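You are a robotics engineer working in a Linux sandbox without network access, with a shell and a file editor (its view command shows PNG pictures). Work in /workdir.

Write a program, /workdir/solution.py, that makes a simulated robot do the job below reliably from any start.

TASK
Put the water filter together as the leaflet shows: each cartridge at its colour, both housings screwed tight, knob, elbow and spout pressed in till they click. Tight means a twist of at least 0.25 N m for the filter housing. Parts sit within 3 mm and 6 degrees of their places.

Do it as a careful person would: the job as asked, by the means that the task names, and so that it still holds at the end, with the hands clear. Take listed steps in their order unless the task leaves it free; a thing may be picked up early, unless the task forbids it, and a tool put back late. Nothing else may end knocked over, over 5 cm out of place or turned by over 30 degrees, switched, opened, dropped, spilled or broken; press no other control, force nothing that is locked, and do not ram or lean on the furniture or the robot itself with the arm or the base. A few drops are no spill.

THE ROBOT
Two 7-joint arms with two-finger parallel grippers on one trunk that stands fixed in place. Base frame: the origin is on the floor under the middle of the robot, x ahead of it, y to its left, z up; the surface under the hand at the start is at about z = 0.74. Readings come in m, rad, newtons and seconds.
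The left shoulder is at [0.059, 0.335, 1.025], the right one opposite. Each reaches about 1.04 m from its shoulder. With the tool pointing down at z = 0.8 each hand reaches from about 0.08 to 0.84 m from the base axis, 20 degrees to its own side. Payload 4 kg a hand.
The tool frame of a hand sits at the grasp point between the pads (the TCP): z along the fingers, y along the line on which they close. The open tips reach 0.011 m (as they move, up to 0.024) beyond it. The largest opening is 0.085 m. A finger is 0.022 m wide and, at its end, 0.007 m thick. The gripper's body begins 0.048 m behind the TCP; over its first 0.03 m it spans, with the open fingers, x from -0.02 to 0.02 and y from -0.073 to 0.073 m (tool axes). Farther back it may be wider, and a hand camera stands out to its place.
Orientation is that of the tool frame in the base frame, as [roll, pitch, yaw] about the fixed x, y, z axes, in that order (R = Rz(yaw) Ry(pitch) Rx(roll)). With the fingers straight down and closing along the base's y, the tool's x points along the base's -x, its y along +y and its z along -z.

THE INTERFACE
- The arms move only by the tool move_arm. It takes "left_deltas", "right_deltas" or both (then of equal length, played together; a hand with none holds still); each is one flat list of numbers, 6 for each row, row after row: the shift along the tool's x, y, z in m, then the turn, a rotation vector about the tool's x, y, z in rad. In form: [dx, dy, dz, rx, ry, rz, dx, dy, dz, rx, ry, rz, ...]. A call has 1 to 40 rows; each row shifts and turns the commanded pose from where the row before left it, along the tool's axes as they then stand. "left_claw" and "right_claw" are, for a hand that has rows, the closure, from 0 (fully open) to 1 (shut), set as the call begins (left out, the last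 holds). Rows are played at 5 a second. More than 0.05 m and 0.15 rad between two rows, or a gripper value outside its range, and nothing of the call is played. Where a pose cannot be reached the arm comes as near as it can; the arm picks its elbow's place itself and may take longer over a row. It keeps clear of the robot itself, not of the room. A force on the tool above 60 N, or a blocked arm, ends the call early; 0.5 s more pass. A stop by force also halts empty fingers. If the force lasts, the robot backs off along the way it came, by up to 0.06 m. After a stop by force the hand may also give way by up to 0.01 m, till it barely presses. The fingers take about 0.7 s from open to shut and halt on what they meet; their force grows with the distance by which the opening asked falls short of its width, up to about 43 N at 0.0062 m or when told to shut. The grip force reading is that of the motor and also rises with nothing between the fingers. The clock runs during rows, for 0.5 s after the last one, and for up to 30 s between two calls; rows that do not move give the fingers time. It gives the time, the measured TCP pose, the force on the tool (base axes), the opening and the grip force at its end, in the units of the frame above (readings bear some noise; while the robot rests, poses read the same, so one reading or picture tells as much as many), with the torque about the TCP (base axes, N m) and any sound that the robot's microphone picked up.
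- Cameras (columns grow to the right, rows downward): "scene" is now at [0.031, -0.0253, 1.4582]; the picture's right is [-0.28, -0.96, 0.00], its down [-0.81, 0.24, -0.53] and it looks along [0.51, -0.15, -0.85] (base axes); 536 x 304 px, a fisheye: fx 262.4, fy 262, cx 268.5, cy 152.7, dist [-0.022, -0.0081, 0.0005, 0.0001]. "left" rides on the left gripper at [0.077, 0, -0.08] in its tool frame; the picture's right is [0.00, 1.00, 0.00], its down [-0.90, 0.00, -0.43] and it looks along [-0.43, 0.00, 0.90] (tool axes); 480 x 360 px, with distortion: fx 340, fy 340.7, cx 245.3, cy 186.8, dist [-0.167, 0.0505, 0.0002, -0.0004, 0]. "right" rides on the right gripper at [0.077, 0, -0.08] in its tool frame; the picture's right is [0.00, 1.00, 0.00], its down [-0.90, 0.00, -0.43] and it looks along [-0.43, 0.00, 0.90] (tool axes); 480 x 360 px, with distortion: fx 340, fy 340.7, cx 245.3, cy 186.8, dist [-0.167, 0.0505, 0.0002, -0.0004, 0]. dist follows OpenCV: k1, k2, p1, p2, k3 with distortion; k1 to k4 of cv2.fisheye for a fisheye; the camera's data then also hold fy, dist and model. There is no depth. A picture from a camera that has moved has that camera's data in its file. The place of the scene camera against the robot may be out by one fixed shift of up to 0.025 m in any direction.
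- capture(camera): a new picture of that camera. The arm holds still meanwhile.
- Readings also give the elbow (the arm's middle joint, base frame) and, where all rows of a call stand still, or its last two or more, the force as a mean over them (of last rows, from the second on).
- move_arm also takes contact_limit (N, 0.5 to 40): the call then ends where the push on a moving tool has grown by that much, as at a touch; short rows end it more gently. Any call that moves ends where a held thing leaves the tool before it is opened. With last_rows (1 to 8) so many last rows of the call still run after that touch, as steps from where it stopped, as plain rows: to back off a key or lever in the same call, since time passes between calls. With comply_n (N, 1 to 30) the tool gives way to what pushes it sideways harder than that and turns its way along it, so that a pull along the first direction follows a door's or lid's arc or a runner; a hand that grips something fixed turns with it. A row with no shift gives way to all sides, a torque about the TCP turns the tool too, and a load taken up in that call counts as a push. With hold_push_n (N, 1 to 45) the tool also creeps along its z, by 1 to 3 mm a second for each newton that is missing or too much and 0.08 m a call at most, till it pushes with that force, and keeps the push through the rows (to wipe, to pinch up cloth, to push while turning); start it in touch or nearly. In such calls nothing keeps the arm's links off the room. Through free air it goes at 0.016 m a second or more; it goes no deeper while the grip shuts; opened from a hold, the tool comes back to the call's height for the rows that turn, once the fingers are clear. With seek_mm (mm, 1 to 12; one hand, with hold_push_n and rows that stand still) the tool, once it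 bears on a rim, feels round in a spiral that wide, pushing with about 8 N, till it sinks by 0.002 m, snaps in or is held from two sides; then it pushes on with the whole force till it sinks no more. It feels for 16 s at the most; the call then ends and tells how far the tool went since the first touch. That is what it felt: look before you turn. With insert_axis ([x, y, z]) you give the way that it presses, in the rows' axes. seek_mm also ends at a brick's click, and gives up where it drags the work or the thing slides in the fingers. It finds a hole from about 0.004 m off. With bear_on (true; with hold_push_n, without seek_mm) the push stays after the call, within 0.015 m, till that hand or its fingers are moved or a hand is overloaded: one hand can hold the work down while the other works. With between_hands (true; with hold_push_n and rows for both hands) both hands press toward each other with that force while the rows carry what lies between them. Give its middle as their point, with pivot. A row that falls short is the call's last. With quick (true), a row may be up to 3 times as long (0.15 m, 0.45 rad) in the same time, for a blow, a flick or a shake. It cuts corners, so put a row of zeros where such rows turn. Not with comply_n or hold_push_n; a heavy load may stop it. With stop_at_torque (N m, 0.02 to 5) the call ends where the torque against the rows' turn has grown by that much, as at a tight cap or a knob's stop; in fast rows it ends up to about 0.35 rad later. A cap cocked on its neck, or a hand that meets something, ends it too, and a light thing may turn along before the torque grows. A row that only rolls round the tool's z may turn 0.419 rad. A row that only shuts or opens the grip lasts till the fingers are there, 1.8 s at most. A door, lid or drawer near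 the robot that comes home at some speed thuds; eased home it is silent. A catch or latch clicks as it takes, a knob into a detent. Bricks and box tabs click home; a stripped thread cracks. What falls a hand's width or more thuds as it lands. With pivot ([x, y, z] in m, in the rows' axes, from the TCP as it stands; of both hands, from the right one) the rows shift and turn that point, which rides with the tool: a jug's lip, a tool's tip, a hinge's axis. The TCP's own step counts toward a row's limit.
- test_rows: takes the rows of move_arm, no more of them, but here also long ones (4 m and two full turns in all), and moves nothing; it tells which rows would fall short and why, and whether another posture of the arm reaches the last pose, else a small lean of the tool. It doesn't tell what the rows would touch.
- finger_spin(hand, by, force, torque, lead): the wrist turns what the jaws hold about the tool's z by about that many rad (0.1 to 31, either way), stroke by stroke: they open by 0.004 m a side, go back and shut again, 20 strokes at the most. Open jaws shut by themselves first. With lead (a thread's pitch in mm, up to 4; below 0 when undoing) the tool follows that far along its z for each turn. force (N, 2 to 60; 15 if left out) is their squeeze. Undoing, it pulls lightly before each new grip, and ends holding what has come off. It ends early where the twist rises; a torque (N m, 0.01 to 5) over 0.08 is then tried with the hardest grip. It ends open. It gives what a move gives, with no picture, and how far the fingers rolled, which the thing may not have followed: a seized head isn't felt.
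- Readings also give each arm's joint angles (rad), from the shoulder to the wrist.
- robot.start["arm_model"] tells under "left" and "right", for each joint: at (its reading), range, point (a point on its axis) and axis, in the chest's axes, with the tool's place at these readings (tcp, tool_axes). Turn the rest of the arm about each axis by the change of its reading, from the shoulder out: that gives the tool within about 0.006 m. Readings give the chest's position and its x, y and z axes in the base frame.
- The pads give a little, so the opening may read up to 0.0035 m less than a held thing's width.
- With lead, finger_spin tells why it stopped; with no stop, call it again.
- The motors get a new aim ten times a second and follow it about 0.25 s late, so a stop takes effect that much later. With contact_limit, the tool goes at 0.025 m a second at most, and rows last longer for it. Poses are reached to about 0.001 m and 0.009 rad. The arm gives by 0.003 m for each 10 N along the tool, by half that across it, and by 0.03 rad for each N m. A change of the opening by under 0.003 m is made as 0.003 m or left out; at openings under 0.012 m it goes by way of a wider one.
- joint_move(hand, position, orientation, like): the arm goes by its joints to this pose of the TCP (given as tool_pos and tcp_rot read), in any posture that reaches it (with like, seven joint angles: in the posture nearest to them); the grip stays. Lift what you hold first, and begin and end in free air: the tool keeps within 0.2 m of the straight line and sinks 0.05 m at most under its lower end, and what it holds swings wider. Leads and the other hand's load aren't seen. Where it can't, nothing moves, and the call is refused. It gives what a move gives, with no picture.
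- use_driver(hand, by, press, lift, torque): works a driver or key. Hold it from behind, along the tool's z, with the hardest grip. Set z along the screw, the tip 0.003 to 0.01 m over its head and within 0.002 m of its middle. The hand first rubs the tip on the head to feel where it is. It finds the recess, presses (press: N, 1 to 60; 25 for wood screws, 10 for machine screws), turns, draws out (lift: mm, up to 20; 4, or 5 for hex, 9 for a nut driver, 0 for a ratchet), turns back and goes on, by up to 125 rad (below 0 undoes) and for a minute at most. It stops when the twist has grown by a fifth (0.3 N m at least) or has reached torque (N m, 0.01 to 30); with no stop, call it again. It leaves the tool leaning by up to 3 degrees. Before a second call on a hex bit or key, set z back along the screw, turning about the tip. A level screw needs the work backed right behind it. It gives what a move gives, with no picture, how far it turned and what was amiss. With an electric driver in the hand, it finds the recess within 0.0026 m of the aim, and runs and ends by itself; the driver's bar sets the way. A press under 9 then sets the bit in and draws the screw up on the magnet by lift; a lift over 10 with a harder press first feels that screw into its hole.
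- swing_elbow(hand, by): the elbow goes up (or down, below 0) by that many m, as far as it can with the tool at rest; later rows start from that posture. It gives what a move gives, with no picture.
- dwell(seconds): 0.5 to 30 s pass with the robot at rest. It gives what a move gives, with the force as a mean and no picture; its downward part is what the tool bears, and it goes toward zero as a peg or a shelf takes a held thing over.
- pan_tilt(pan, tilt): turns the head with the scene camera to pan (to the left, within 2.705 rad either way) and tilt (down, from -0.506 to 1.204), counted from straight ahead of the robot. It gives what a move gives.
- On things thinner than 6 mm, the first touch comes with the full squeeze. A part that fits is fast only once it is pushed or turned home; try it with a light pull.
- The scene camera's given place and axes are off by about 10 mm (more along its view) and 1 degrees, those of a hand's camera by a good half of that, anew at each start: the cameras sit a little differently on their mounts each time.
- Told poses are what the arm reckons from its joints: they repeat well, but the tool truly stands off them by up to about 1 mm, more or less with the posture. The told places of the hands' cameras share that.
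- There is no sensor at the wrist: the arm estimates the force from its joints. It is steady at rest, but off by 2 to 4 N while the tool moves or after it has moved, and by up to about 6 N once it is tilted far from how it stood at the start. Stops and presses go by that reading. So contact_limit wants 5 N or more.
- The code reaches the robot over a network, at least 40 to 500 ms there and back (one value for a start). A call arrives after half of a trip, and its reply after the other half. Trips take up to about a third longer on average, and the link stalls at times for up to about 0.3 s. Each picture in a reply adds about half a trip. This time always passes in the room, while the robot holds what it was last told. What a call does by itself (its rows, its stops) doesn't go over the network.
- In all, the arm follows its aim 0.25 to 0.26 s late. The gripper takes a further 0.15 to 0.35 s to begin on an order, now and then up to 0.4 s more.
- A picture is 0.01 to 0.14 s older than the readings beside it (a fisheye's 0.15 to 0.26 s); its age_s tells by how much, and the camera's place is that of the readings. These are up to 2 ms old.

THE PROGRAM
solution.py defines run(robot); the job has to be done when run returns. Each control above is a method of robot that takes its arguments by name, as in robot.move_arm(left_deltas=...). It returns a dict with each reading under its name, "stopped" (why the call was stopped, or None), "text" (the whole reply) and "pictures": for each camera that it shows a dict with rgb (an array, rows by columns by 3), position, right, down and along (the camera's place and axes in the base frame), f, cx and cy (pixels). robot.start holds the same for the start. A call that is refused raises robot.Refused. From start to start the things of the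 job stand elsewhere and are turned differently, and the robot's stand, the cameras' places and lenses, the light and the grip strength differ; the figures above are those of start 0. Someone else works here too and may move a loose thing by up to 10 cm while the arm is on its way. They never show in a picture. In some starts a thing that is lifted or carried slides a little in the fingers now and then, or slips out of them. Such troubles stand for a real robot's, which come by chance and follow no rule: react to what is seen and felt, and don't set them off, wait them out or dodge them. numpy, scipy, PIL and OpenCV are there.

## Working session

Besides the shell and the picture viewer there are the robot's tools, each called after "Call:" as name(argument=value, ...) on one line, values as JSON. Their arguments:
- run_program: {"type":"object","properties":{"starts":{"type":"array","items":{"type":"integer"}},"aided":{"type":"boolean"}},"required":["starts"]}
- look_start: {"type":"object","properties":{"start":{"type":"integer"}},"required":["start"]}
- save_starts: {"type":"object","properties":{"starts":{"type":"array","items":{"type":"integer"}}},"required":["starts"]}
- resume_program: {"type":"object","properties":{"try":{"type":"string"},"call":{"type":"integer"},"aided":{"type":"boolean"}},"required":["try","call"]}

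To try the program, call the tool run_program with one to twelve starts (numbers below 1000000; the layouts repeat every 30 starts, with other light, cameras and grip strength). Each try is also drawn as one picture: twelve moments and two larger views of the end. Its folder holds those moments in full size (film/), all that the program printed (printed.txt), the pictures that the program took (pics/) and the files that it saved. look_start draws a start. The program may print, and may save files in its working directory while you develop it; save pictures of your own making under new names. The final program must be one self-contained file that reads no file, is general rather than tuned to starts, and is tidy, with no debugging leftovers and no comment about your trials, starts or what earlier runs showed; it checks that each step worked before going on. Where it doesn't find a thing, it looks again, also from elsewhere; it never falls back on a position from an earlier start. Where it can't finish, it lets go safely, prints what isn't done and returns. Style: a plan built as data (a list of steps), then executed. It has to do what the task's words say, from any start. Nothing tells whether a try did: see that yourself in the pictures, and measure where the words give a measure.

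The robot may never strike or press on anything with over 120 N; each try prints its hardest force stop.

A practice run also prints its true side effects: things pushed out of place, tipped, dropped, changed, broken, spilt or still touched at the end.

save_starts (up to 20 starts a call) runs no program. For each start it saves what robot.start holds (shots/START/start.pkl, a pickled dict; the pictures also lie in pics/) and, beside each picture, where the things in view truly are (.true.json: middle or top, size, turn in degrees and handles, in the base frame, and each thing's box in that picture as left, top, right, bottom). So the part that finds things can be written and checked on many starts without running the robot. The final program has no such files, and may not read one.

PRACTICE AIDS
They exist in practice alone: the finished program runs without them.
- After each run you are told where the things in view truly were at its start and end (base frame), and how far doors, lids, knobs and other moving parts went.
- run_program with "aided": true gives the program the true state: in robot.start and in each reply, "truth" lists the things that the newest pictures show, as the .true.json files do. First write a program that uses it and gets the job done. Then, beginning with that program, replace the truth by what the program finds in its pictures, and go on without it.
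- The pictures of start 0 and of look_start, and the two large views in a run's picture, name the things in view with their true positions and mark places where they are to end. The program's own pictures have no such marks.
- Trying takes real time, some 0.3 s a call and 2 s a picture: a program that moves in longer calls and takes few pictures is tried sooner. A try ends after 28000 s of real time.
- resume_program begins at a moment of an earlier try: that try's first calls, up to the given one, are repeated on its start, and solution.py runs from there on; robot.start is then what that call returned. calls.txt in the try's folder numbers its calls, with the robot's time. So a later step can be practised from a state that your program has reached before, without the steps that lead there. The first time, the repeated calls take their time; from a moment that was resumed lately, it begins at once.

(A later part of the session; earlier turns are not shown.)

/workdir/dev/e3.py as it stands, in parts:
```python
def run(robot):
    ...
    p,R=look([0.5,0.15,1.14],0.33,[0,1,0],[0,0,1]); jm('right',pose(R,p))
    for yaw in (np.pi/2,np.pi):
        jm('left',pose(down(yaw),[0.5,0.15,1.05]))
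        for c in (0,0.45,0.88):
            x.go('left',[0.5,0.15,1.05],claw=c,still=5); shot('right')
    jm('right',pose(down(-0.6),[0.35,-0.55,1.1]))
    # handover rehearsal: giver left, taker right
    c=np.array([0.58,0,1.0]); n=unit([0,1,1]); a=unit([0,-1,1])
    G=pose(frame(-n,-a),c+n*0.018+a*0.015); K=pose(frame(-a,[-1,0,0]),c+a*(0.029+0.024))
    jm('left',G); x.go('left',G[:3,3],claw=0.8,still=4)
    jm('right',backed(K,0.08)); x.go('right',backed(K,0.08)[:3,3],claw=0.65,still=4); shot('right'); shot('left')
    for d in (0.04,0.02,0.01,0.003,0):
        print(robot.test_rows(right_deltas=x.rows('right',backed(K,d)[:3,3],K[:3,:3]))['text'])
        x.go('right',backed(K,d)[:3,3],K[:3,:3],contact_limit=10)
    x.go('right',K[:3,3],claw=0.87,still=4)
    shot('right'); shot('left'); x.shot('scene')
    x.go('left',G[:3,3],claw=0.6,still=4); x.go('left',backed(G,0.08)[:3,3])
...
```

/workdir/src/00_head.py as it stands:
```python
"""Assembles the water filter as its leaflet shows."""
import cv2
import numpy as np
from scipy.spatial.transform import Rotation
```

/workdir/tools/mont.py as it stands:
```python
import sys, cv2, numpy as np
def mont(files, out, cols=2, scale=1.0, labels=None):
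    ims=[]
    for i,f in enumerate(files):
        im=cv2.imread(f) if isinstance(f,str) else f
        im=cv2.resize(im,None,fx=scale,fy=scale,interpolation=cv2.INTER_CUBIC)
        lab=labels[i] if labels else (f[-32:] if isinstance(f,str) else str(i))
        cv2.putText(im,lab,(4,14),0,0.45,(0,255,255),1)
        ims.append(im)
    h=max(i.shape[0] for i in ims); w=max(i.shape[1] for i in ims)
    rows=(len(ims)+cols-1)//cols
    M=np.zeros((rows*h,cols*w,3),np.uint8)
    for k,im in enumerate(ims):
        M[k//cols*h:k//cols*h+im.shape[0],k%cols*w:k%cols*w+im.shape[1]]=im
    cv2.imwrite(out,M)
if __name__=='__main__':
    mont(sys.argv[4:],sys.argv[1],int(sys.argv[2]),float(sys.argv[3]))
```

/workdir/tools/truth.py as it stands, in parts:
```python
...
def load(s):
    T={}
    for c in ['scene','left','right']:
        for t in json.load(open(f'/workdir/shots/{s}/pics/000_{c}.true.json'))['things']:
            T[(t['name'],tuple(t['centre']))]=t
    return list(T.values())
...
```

Call:
run_program(starts=[0])

```text
start 0: the program crashed; ended at 0 s after 0 calls; force stops 0; side effects: none; picture: runs/006_start0/film.png
truly, at the start (base frame, m): sealing ring middle [0.551, 0.265, 0.761], turned -90.0 degrees; pleated cartridge middle [0.636, 0.18, 0.798], turned -90.0 degrees; centring ring middle [0.715, 0.182, 0.756], turned -145.0 degrees; sealing ring middle [0.551, 0.18, 0.761], turned -90.0 degrees; resin cartridge middle [0.7, 0.266, 0.798], turned 177.0 degrees; centring ring middle [0.47, 0.261, 0.744], turned 160.0 degrees; filter housing middle [0.765, -0.171, 0.777], turned 170.0 degrees; filter housing middle [0.736, -0.255, 0.777], turned -123.0 degrees; swan neck spout middle [0.626, -0.2, 0.817], turned -90.0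 degrees; inlet elbow middle [0.571, -0.169, 0.76], turned 39.0 degrees; valve knob middle [0.489, -0.262, 0.756], turned -42.0 degrees; filter base middle [0.661, 0.01, 0.784], turned -90.0 degrees; filter parts board middle [0.641, 0.01, 0.754], turned -90.0 degrees
truly, at the end (base frame, m): sealing ring middle [0.551, 0.265, 0.761], turned -90.0 degrees; pleated cartridge middle [0.636, 0.18, 0.798], turned -90.0 degrees; centring ring middle [0.715, 0.182, 0.756], turned -145.0 degrees; sealing ring middle [0.551, 0.18, 0.761], turned -90.0 degrees; resin cartridge middle [0.7, 0.266, 0.798], turned 177.0 degrees; centring ring middle [0.47, 0.261, 0.744], turned 160.0 degrees; filter housing middle [0.765, -0.171, 0.777], turned 170.0 degrees; filter housing middle [0.736, -0.255, 0.777], turned -123.0 degrees; swan neck spout middle [0.626, -0.2, 0.817], turned -90.0 degrees; inlet elbow middle [0.571, -0.169, 0.76], turned 39.0 degrees; valve knob middle [0.489, -0.262, 0.756], turned -42.0 degrees; filter base middle [0.661, 0.01, 0.784], turned -90.0 degrees; filter parts board middle [0.641, 0.01, 0.754], turned -90.0 degrees
Traceback (most recent call last):
  File "solution.py", line 237, in run
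    jm('left',pose(down(0.6),[0.35,0.55,1.1])); jm('right',pose(down(-0.6),[0.35,-0.55,1.1]))
    ~~^^^^^^^^^^^^^^^^^^^^^^^^^^^^^^^^^^^^^^^^
  File "solution.py", line 232, in jm
    try: x.jm(h,T[:3,3],T[:3,:3],like=[float(v) for v in q])
                                                         ^
TypeError: 'NoneType' object is not iterable
```

```bash
cd /workdir; D=$(ls -d runs/*_start0 | tail -1); grep -v capture $D/log.txt | sed -E "s/\{'hand': '(left|right)'.*\} real/\1 real/" | cut -c1-260; python3 tools/mont.py v/a.png 4 1 $(ls $D/pics/*.png | tail -n +4)
```

```text
Traceback (most recent call last):
  File "/workdir/tools/mont.py", line 17, in <module>
    mont(sys.argv[4:],sys.argv[1],int(sys.argv[2]),float(sys.argv[3]))
    ~~~~^^^^^^^^^^^^^^^^^^^^^^^^^^^^^^^^^^^^^^^^^^^^^^^^^^^^^^^^^^^^^^
  File "/workdir/tools/mont.py", line 10, in mont
    h=max(i.shape[0] for i in ims); w=max(i.shape[1] for i in ims)
ValueError: max() iterable argument is empty
```

View /workdir/v/a.png

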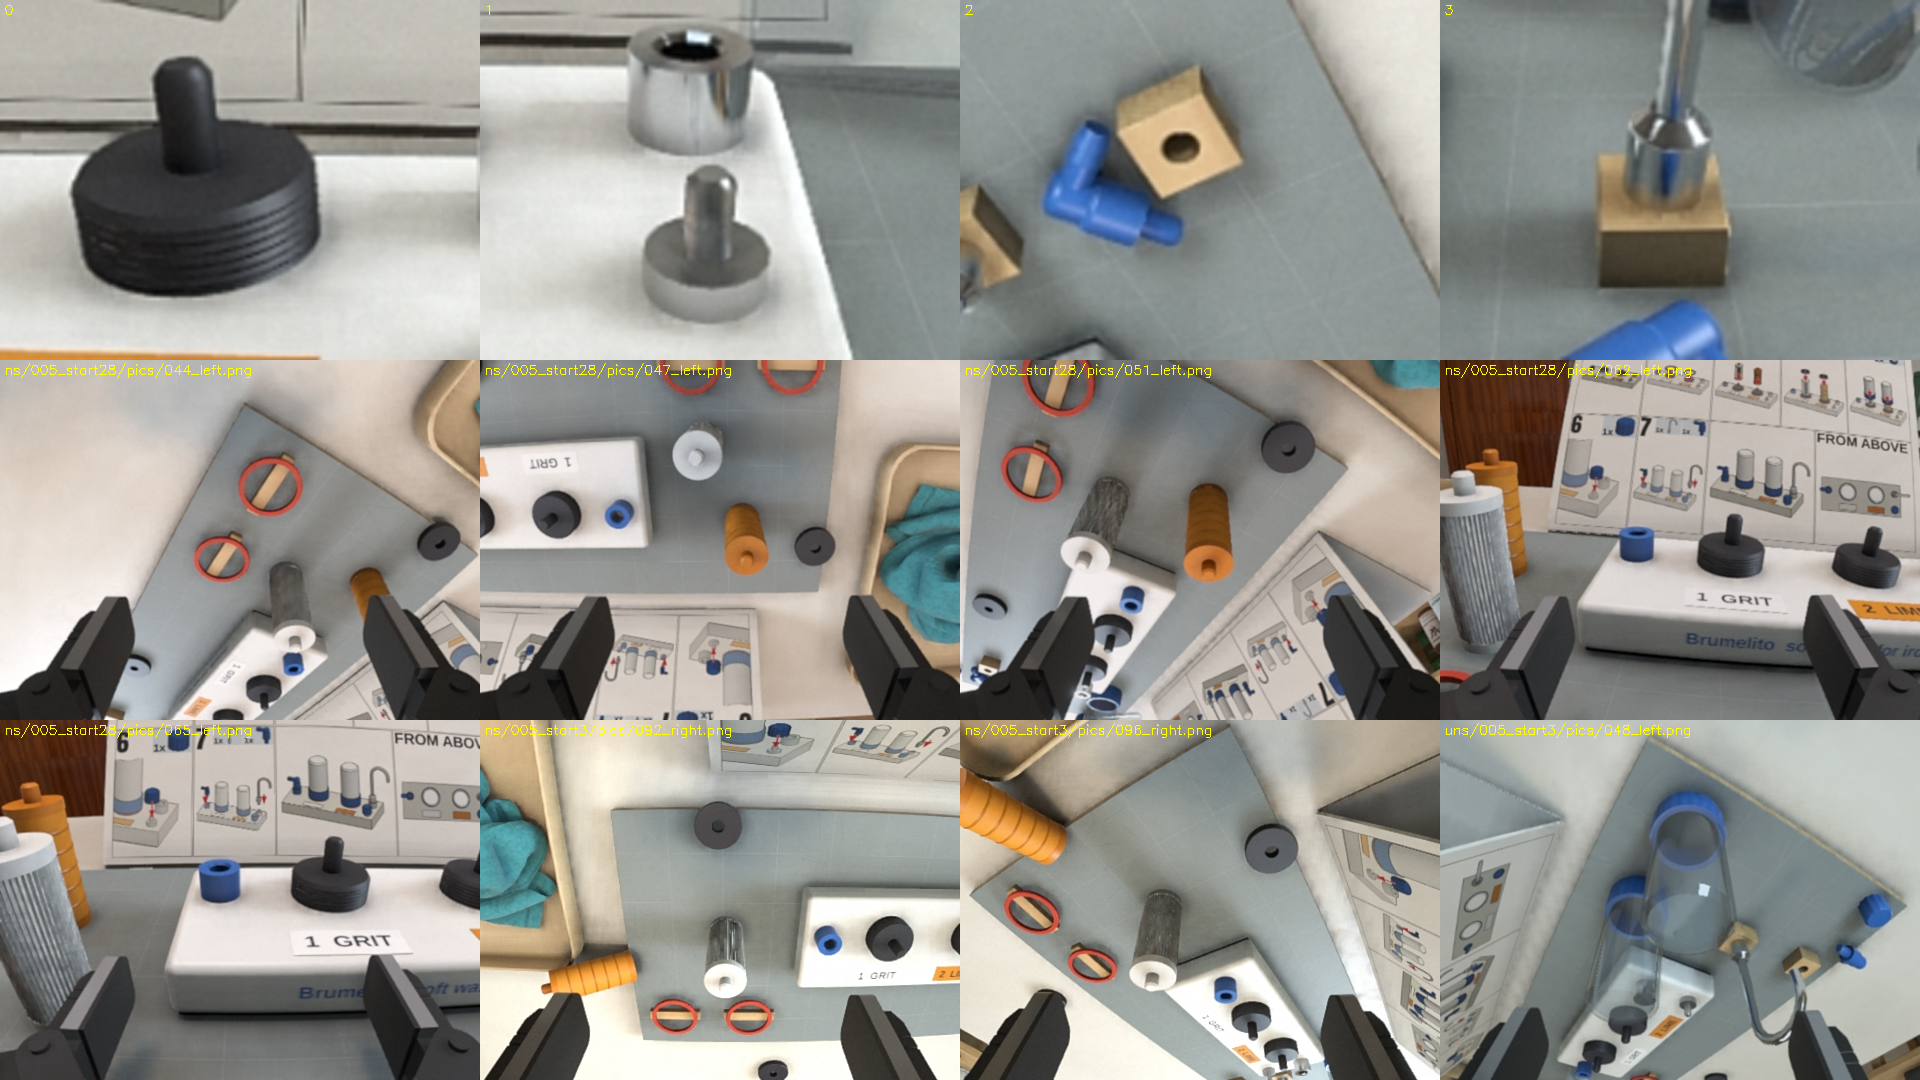

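```bash
cd /workdir; sed -i 's/down(0.6)/down(-0.2)/g; s/down(-0.6)/down(0.2)/g; s/frame(-a,\[-1,0,0\])/frame(-a,[1,0,0])/' dev/e3.py
cat src/00_head.py dev/xlib.py src/10_geometry.py src/40_arm.py dev/e3.py > solution.py
cat > dev/dry.py <<'E'
import pickle,numpy as np,os,sys
g={}; exec(open('/workdir/solution.py').read(),g)
os.chdir('/tmp')
class R:
    Refused=KeyError
    start=pickle.load(open('/workdir/shots/0/start.pkl','rb'))
    def __getattr__(s,n): return lambda **k: dict(s.start)
g['run'](R()); print('dry ok')
E
python3 dev/dry.py
```

```text
dry ok
```

Call:
run_program(starts=[0], aided=true)

```text
start 0: the program ran to its end; ended at 112 s after 42 calls; force stops 0; side effects: none; picture: runs/007_start0/film.png
truly, at the start (base frame, m): sealing ring middle [0.551, 0.265, 0.761], turned -90.0 degrees; pleated cartridge middle [0.636, 0.18, 0.798], turned -90.0 degrees; centring ring middle [0.715, 0.182, 0.756], turned -145.0 degrees; sealing ring middle [0.551, 0.18, 0.761], turned -90.0 degrees; resin cartridge middle [0.7, 0.266, 0.798], turned 177.0 degrees; centring ring middle [0.47, 0.261, 0.744], turned 160.0 degrees; filter housing middle [0.765, -0.171, 0.777], turned 170.0 degrees; filter housing middle [0.736, -0.255, 0.777], turned -123.0 degrees; swan neck spout middle [0.626, -0.2, 0.817], turned -90.0 degrees; inlet elbow middle [0.571, -0.169, 0.76], turned 39.0 degrees; valve knob middle [0.489, -0.262, 0.756], turned -42.0 degrees; filter base middle [0.661, 0.01, 0.784], turned -90.0 degrees; filter parts board middle [0.641, 0.01, 0.754], turned -90.0 degrees
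truly, at the end (base frame, m): sealing ring middle [0.551, 0.265, 0.761], turned -90.0 degrees; pleated cartridge middle [0.636, 0.18, 0.798], turned -90.0 degrees; centring ring middle [0.715, 0.182, 0.756], turned -145.0 degrees; sealing ring middle [0.551, 0.18, 0.761], turned -90.0 degrees; resin cartridge middle [0.7, 0.266, 0.798], turned 177.0 degrees; centring ring middle [0.47, 0.261, 0.744], turned 160.0 degrees; filter housing middle [0.765, -0.171, 0.777], turned 170.0 degrees; filter housing middle [0.736, -0.255, 0.777], turned -123.0 degrees; swan neck spout middle [0.626, -0.2, 0.817], turned -90.0 degrees; inlet elbow middle [0.571, -0.169, 0.76], turned 39.0 degrees; valve knob middle [0.489, -0.262, 0.756], turned -42.0 degrees; filter base middle [0.661, 0.01, 0.784], turned -90.0 degrees; filter parts board middle [0.641, 0.01, 0.754], turned -90.0 degrees; water filter leaflet middle [0.914, 0.05, 0.873], turned -91.0 degrees
```

```bash
cd /workdir; D=$(ls -d runs/*_start0 | tail -1); grep -v capture $D/log.txt | sed -E "s/\{'hand': '(left|right)'.*\} real/\1 real/" | cut -c1-260; rm v/a.png; python3 tools/mont.py v/a.png 4 1 $(ls $D/pics/*.png | tail -n +4)
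```

```text
>> joint_move left real 11.5 t 14.7 stopped None []
  dq [-0.36 -0.39  0.93  0.17 -0.4   0.04 -4.8 ] dt 14.7 off [ 0.051 -0.003  0.06   0.003 -0.009 -0.     0.013] err [-0.5 -0.3 -0.2] fk [ 0.2 -0.   0.5]
>> joint_move right real 12.2 t 29.4 stopped None []
  dq [-0.35 -0.43  0.93  0.09 -0.44  0.13 -4.77] dt 14.7 off [ 0.024 -0.002  0.022  0.004  0.    -0.003  0.003] err [0.2 0.1 0. ] fk [-0.   0.6 -0.3]
>> joint_move right real 4.0 t 34.1 stopped None []
  dq [ 1.04  0.17  1.39  0.02 -0.29  0.07  0.35] dt 4.700000000000003 off [-0.023 -0.005 -0.032 -0.007  0.005  0.004 -0.01 ] err [ 0.6 -0.3 -0.1] fk [0.2 0.5 0.1]
>> joint_move right real 3.6 t 38.8 stopped None []
  dq [-1.04 -0.16 -1.39 -0.03  0.28 -0.05 -0.35] dt 4.699999999999996 off [ 0.022  0.005  0.028 -0.007 -0.005  0.009  0.004] err [-0.1 -0.5  0.2] fk [ 0.1 -0.2  0.4]
refused it found no way there; nothing moved
>> joint_move left real 8.3 t 50.2 stopped None []
  dq [ 0.96  0.29 -0.11 -0.22  0.03 -0.06  3.44] dt 11.400000000000006 off [-0.028  0.002 -0.045 -0.     0.021  0.001 -0.017] err [-0.1  0.2 -0.2] fk [-0.1  0.4 -0.4]
>> move_arm {'left_claw': 0} real 1.6 t 52.3 stopped None []
   err mm [0.  0.2 0. ] deg [0. 0. 0.] F [0.7, 1.3, -1.0] w 0.0852
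>> move_arm {'left_claw': 0.45} real 2.0 t 55.5 stopped None []
   err mm [0.  0.2 0. ] deg [0. 0. 0.] F [0.7, 1.2, -0.8] w 0.0472
>> move_arm {'left_claw': 0.88} real 1.9 t 58.6 stopped None []
   err mm [ 0.2 -0.4  0.1] deg [0. 0. 0.] F [1.5, 0.9, 0.3] w 0.0104
>> joint_move left real 4.6 t 64.7 stopped None []
  dq [ 0.03 -0.    0.05  0.01 -0.03 -0.   -1.54] dt 6.100000000000001 off [-0.    -0.002  0.005  0.003 -0.005 -0.002  0.006] err [0.1 0.1 0.2] fk [-0.4  0.7 -0.2]
>> move_arm {'left_claw': 0} real 2.3 t 67.6 stopped None []
   err mm [ 0.1  0.2 -0.1] deg [-0.   -0.    0.11] F [-0.7, 1.6, -0.6] w 0.0848
>> move_arm {'left_claw': 0.45} real 1.9 t 70.9 stopped None []
   err mm [ 0.1  0.2 -0.1] deg [0. 0. 0.] F [-0.8, 1.8, -0.8] w 0.0468
>> move_arm {'left_claw': 0.88} real 2.0 t 74.2 stopped None []
   err mm [-0.2 -0.7 -0.1] deg [0. 0. 0.] F [-0.1, 1.5, -0.7] w 0.0096
>> joint_move right real 0.9 t 75.8 stopped None []
  dq [0. 0. 0. 0. 0. 0. 0.] dt 1.5999999999999943 off [ 0.025 -0.003  0.026  0.004  0.    -0.003 -0.001] err [-0.2 -0.4  0.2] fk [-0.3  0.3 -0.1]
>> joint_move left real 2.9 t 79.8 stopped None []
  dq [-0.18  0.21  0.01  0.04 -0.88 -0.26 -1.01] dt 4.0 off [ 0.008 -0.004  0.019  0.007 -0.015  0.005  0.012] err [0.  0.6 0.1] fk [-0.4  0.5  0.5]
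>> move_arm {'left_claw': 0.8} real 2.0 t 82.1 stopped None []
   err mm [-0.3 -0.6  0.2] deg [-0.03 -0.    0.08] F [0.9, 0.8, -1.2] w 0.0168
>> joint_move right real 6.6 t 90.1 stopped None []
  dq [ 0.65  0.42 -0.04 -0.28 -0.8  -0.09  2.44] dt 8.0 off [-0.007  0.    -0.015  0.003  0.005 -0.005 -0.002] err [-0.3 -0.2 -0.6] fk [-0.5  1.  -0.1]
>> move_arm {'right_claw': 0.65} real 2.1 t 93.0 stopped None []
   err mm [0.9 0.4 0.9] deg [0. 0. 0.] F [1.5, 2.3, -1.7] w 0.03
every row is in reach
>> move_arm {'contact_limit': 10} real 1.6 t 97.0 stopped None []
   err mm [-1.4 -0.  -0.5] deg [ 0.01 -0.08 -0.08] F [0.3, 0.9, -1.8] w 0.03
every row is in reach
>> move_arm {'contact_limit': 10} real 1.0 t 99.0 stopped None []
   err mm [ 0.3 -0.3  0.3] deg [ 0.01 -0.08 -0.08] F [1.7, 2.0, -1.0] w 0.03
every row is in reach
>> move_arm {'contact_limit': 10} real 0.9 t 100.8 stopped None []
   err mm [-0.1  0.5 -0.2] deg [ 0.01 -0.08 -0.08] F [1.8, 1.8, -0.8] w 0.0296
every row is in reach
>> move_arm {'contact_limit': 10} real 0.7 t 102.2 stopped None []
   err mm [ 0.4 -0.8  0.3] deg [0.01 0.36 0.36] F [2.8, 1.6, -1.3] w 0.03
every row is in reach
>> move_arm {'contact_limit': 10} real 0.7 t 103.6 stopped None []
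   err mm [0.4 0.7 0.1] deg [0.01 0.   0.  ] F [0.9, 1.7, -1.5] w 0.03
>> move_arm {'right_claw': 0.87} real 1.5 t 106.1 stopped None []
   err mm [-0.4 -0.8 -0.1] deg [0. 0. 0.] F [1.2, 2.4, -1.6] w 0.0108
>> move_arm {'left_claw': 0.6} real 1.6 t 110.0 stopped None []
   err mm [ 0.9 -0.  -0.5] deg [0. 0. 0.] F [0.7, 0.4, -0.7] w 0.0336
>> move_arm {} real 1.1 t 111.6 stopped None []
   err mm [0.2 0.  0.5] deg [0. 0. 0.] F [1.2, -1.0, -3.0] w 0.0336
```

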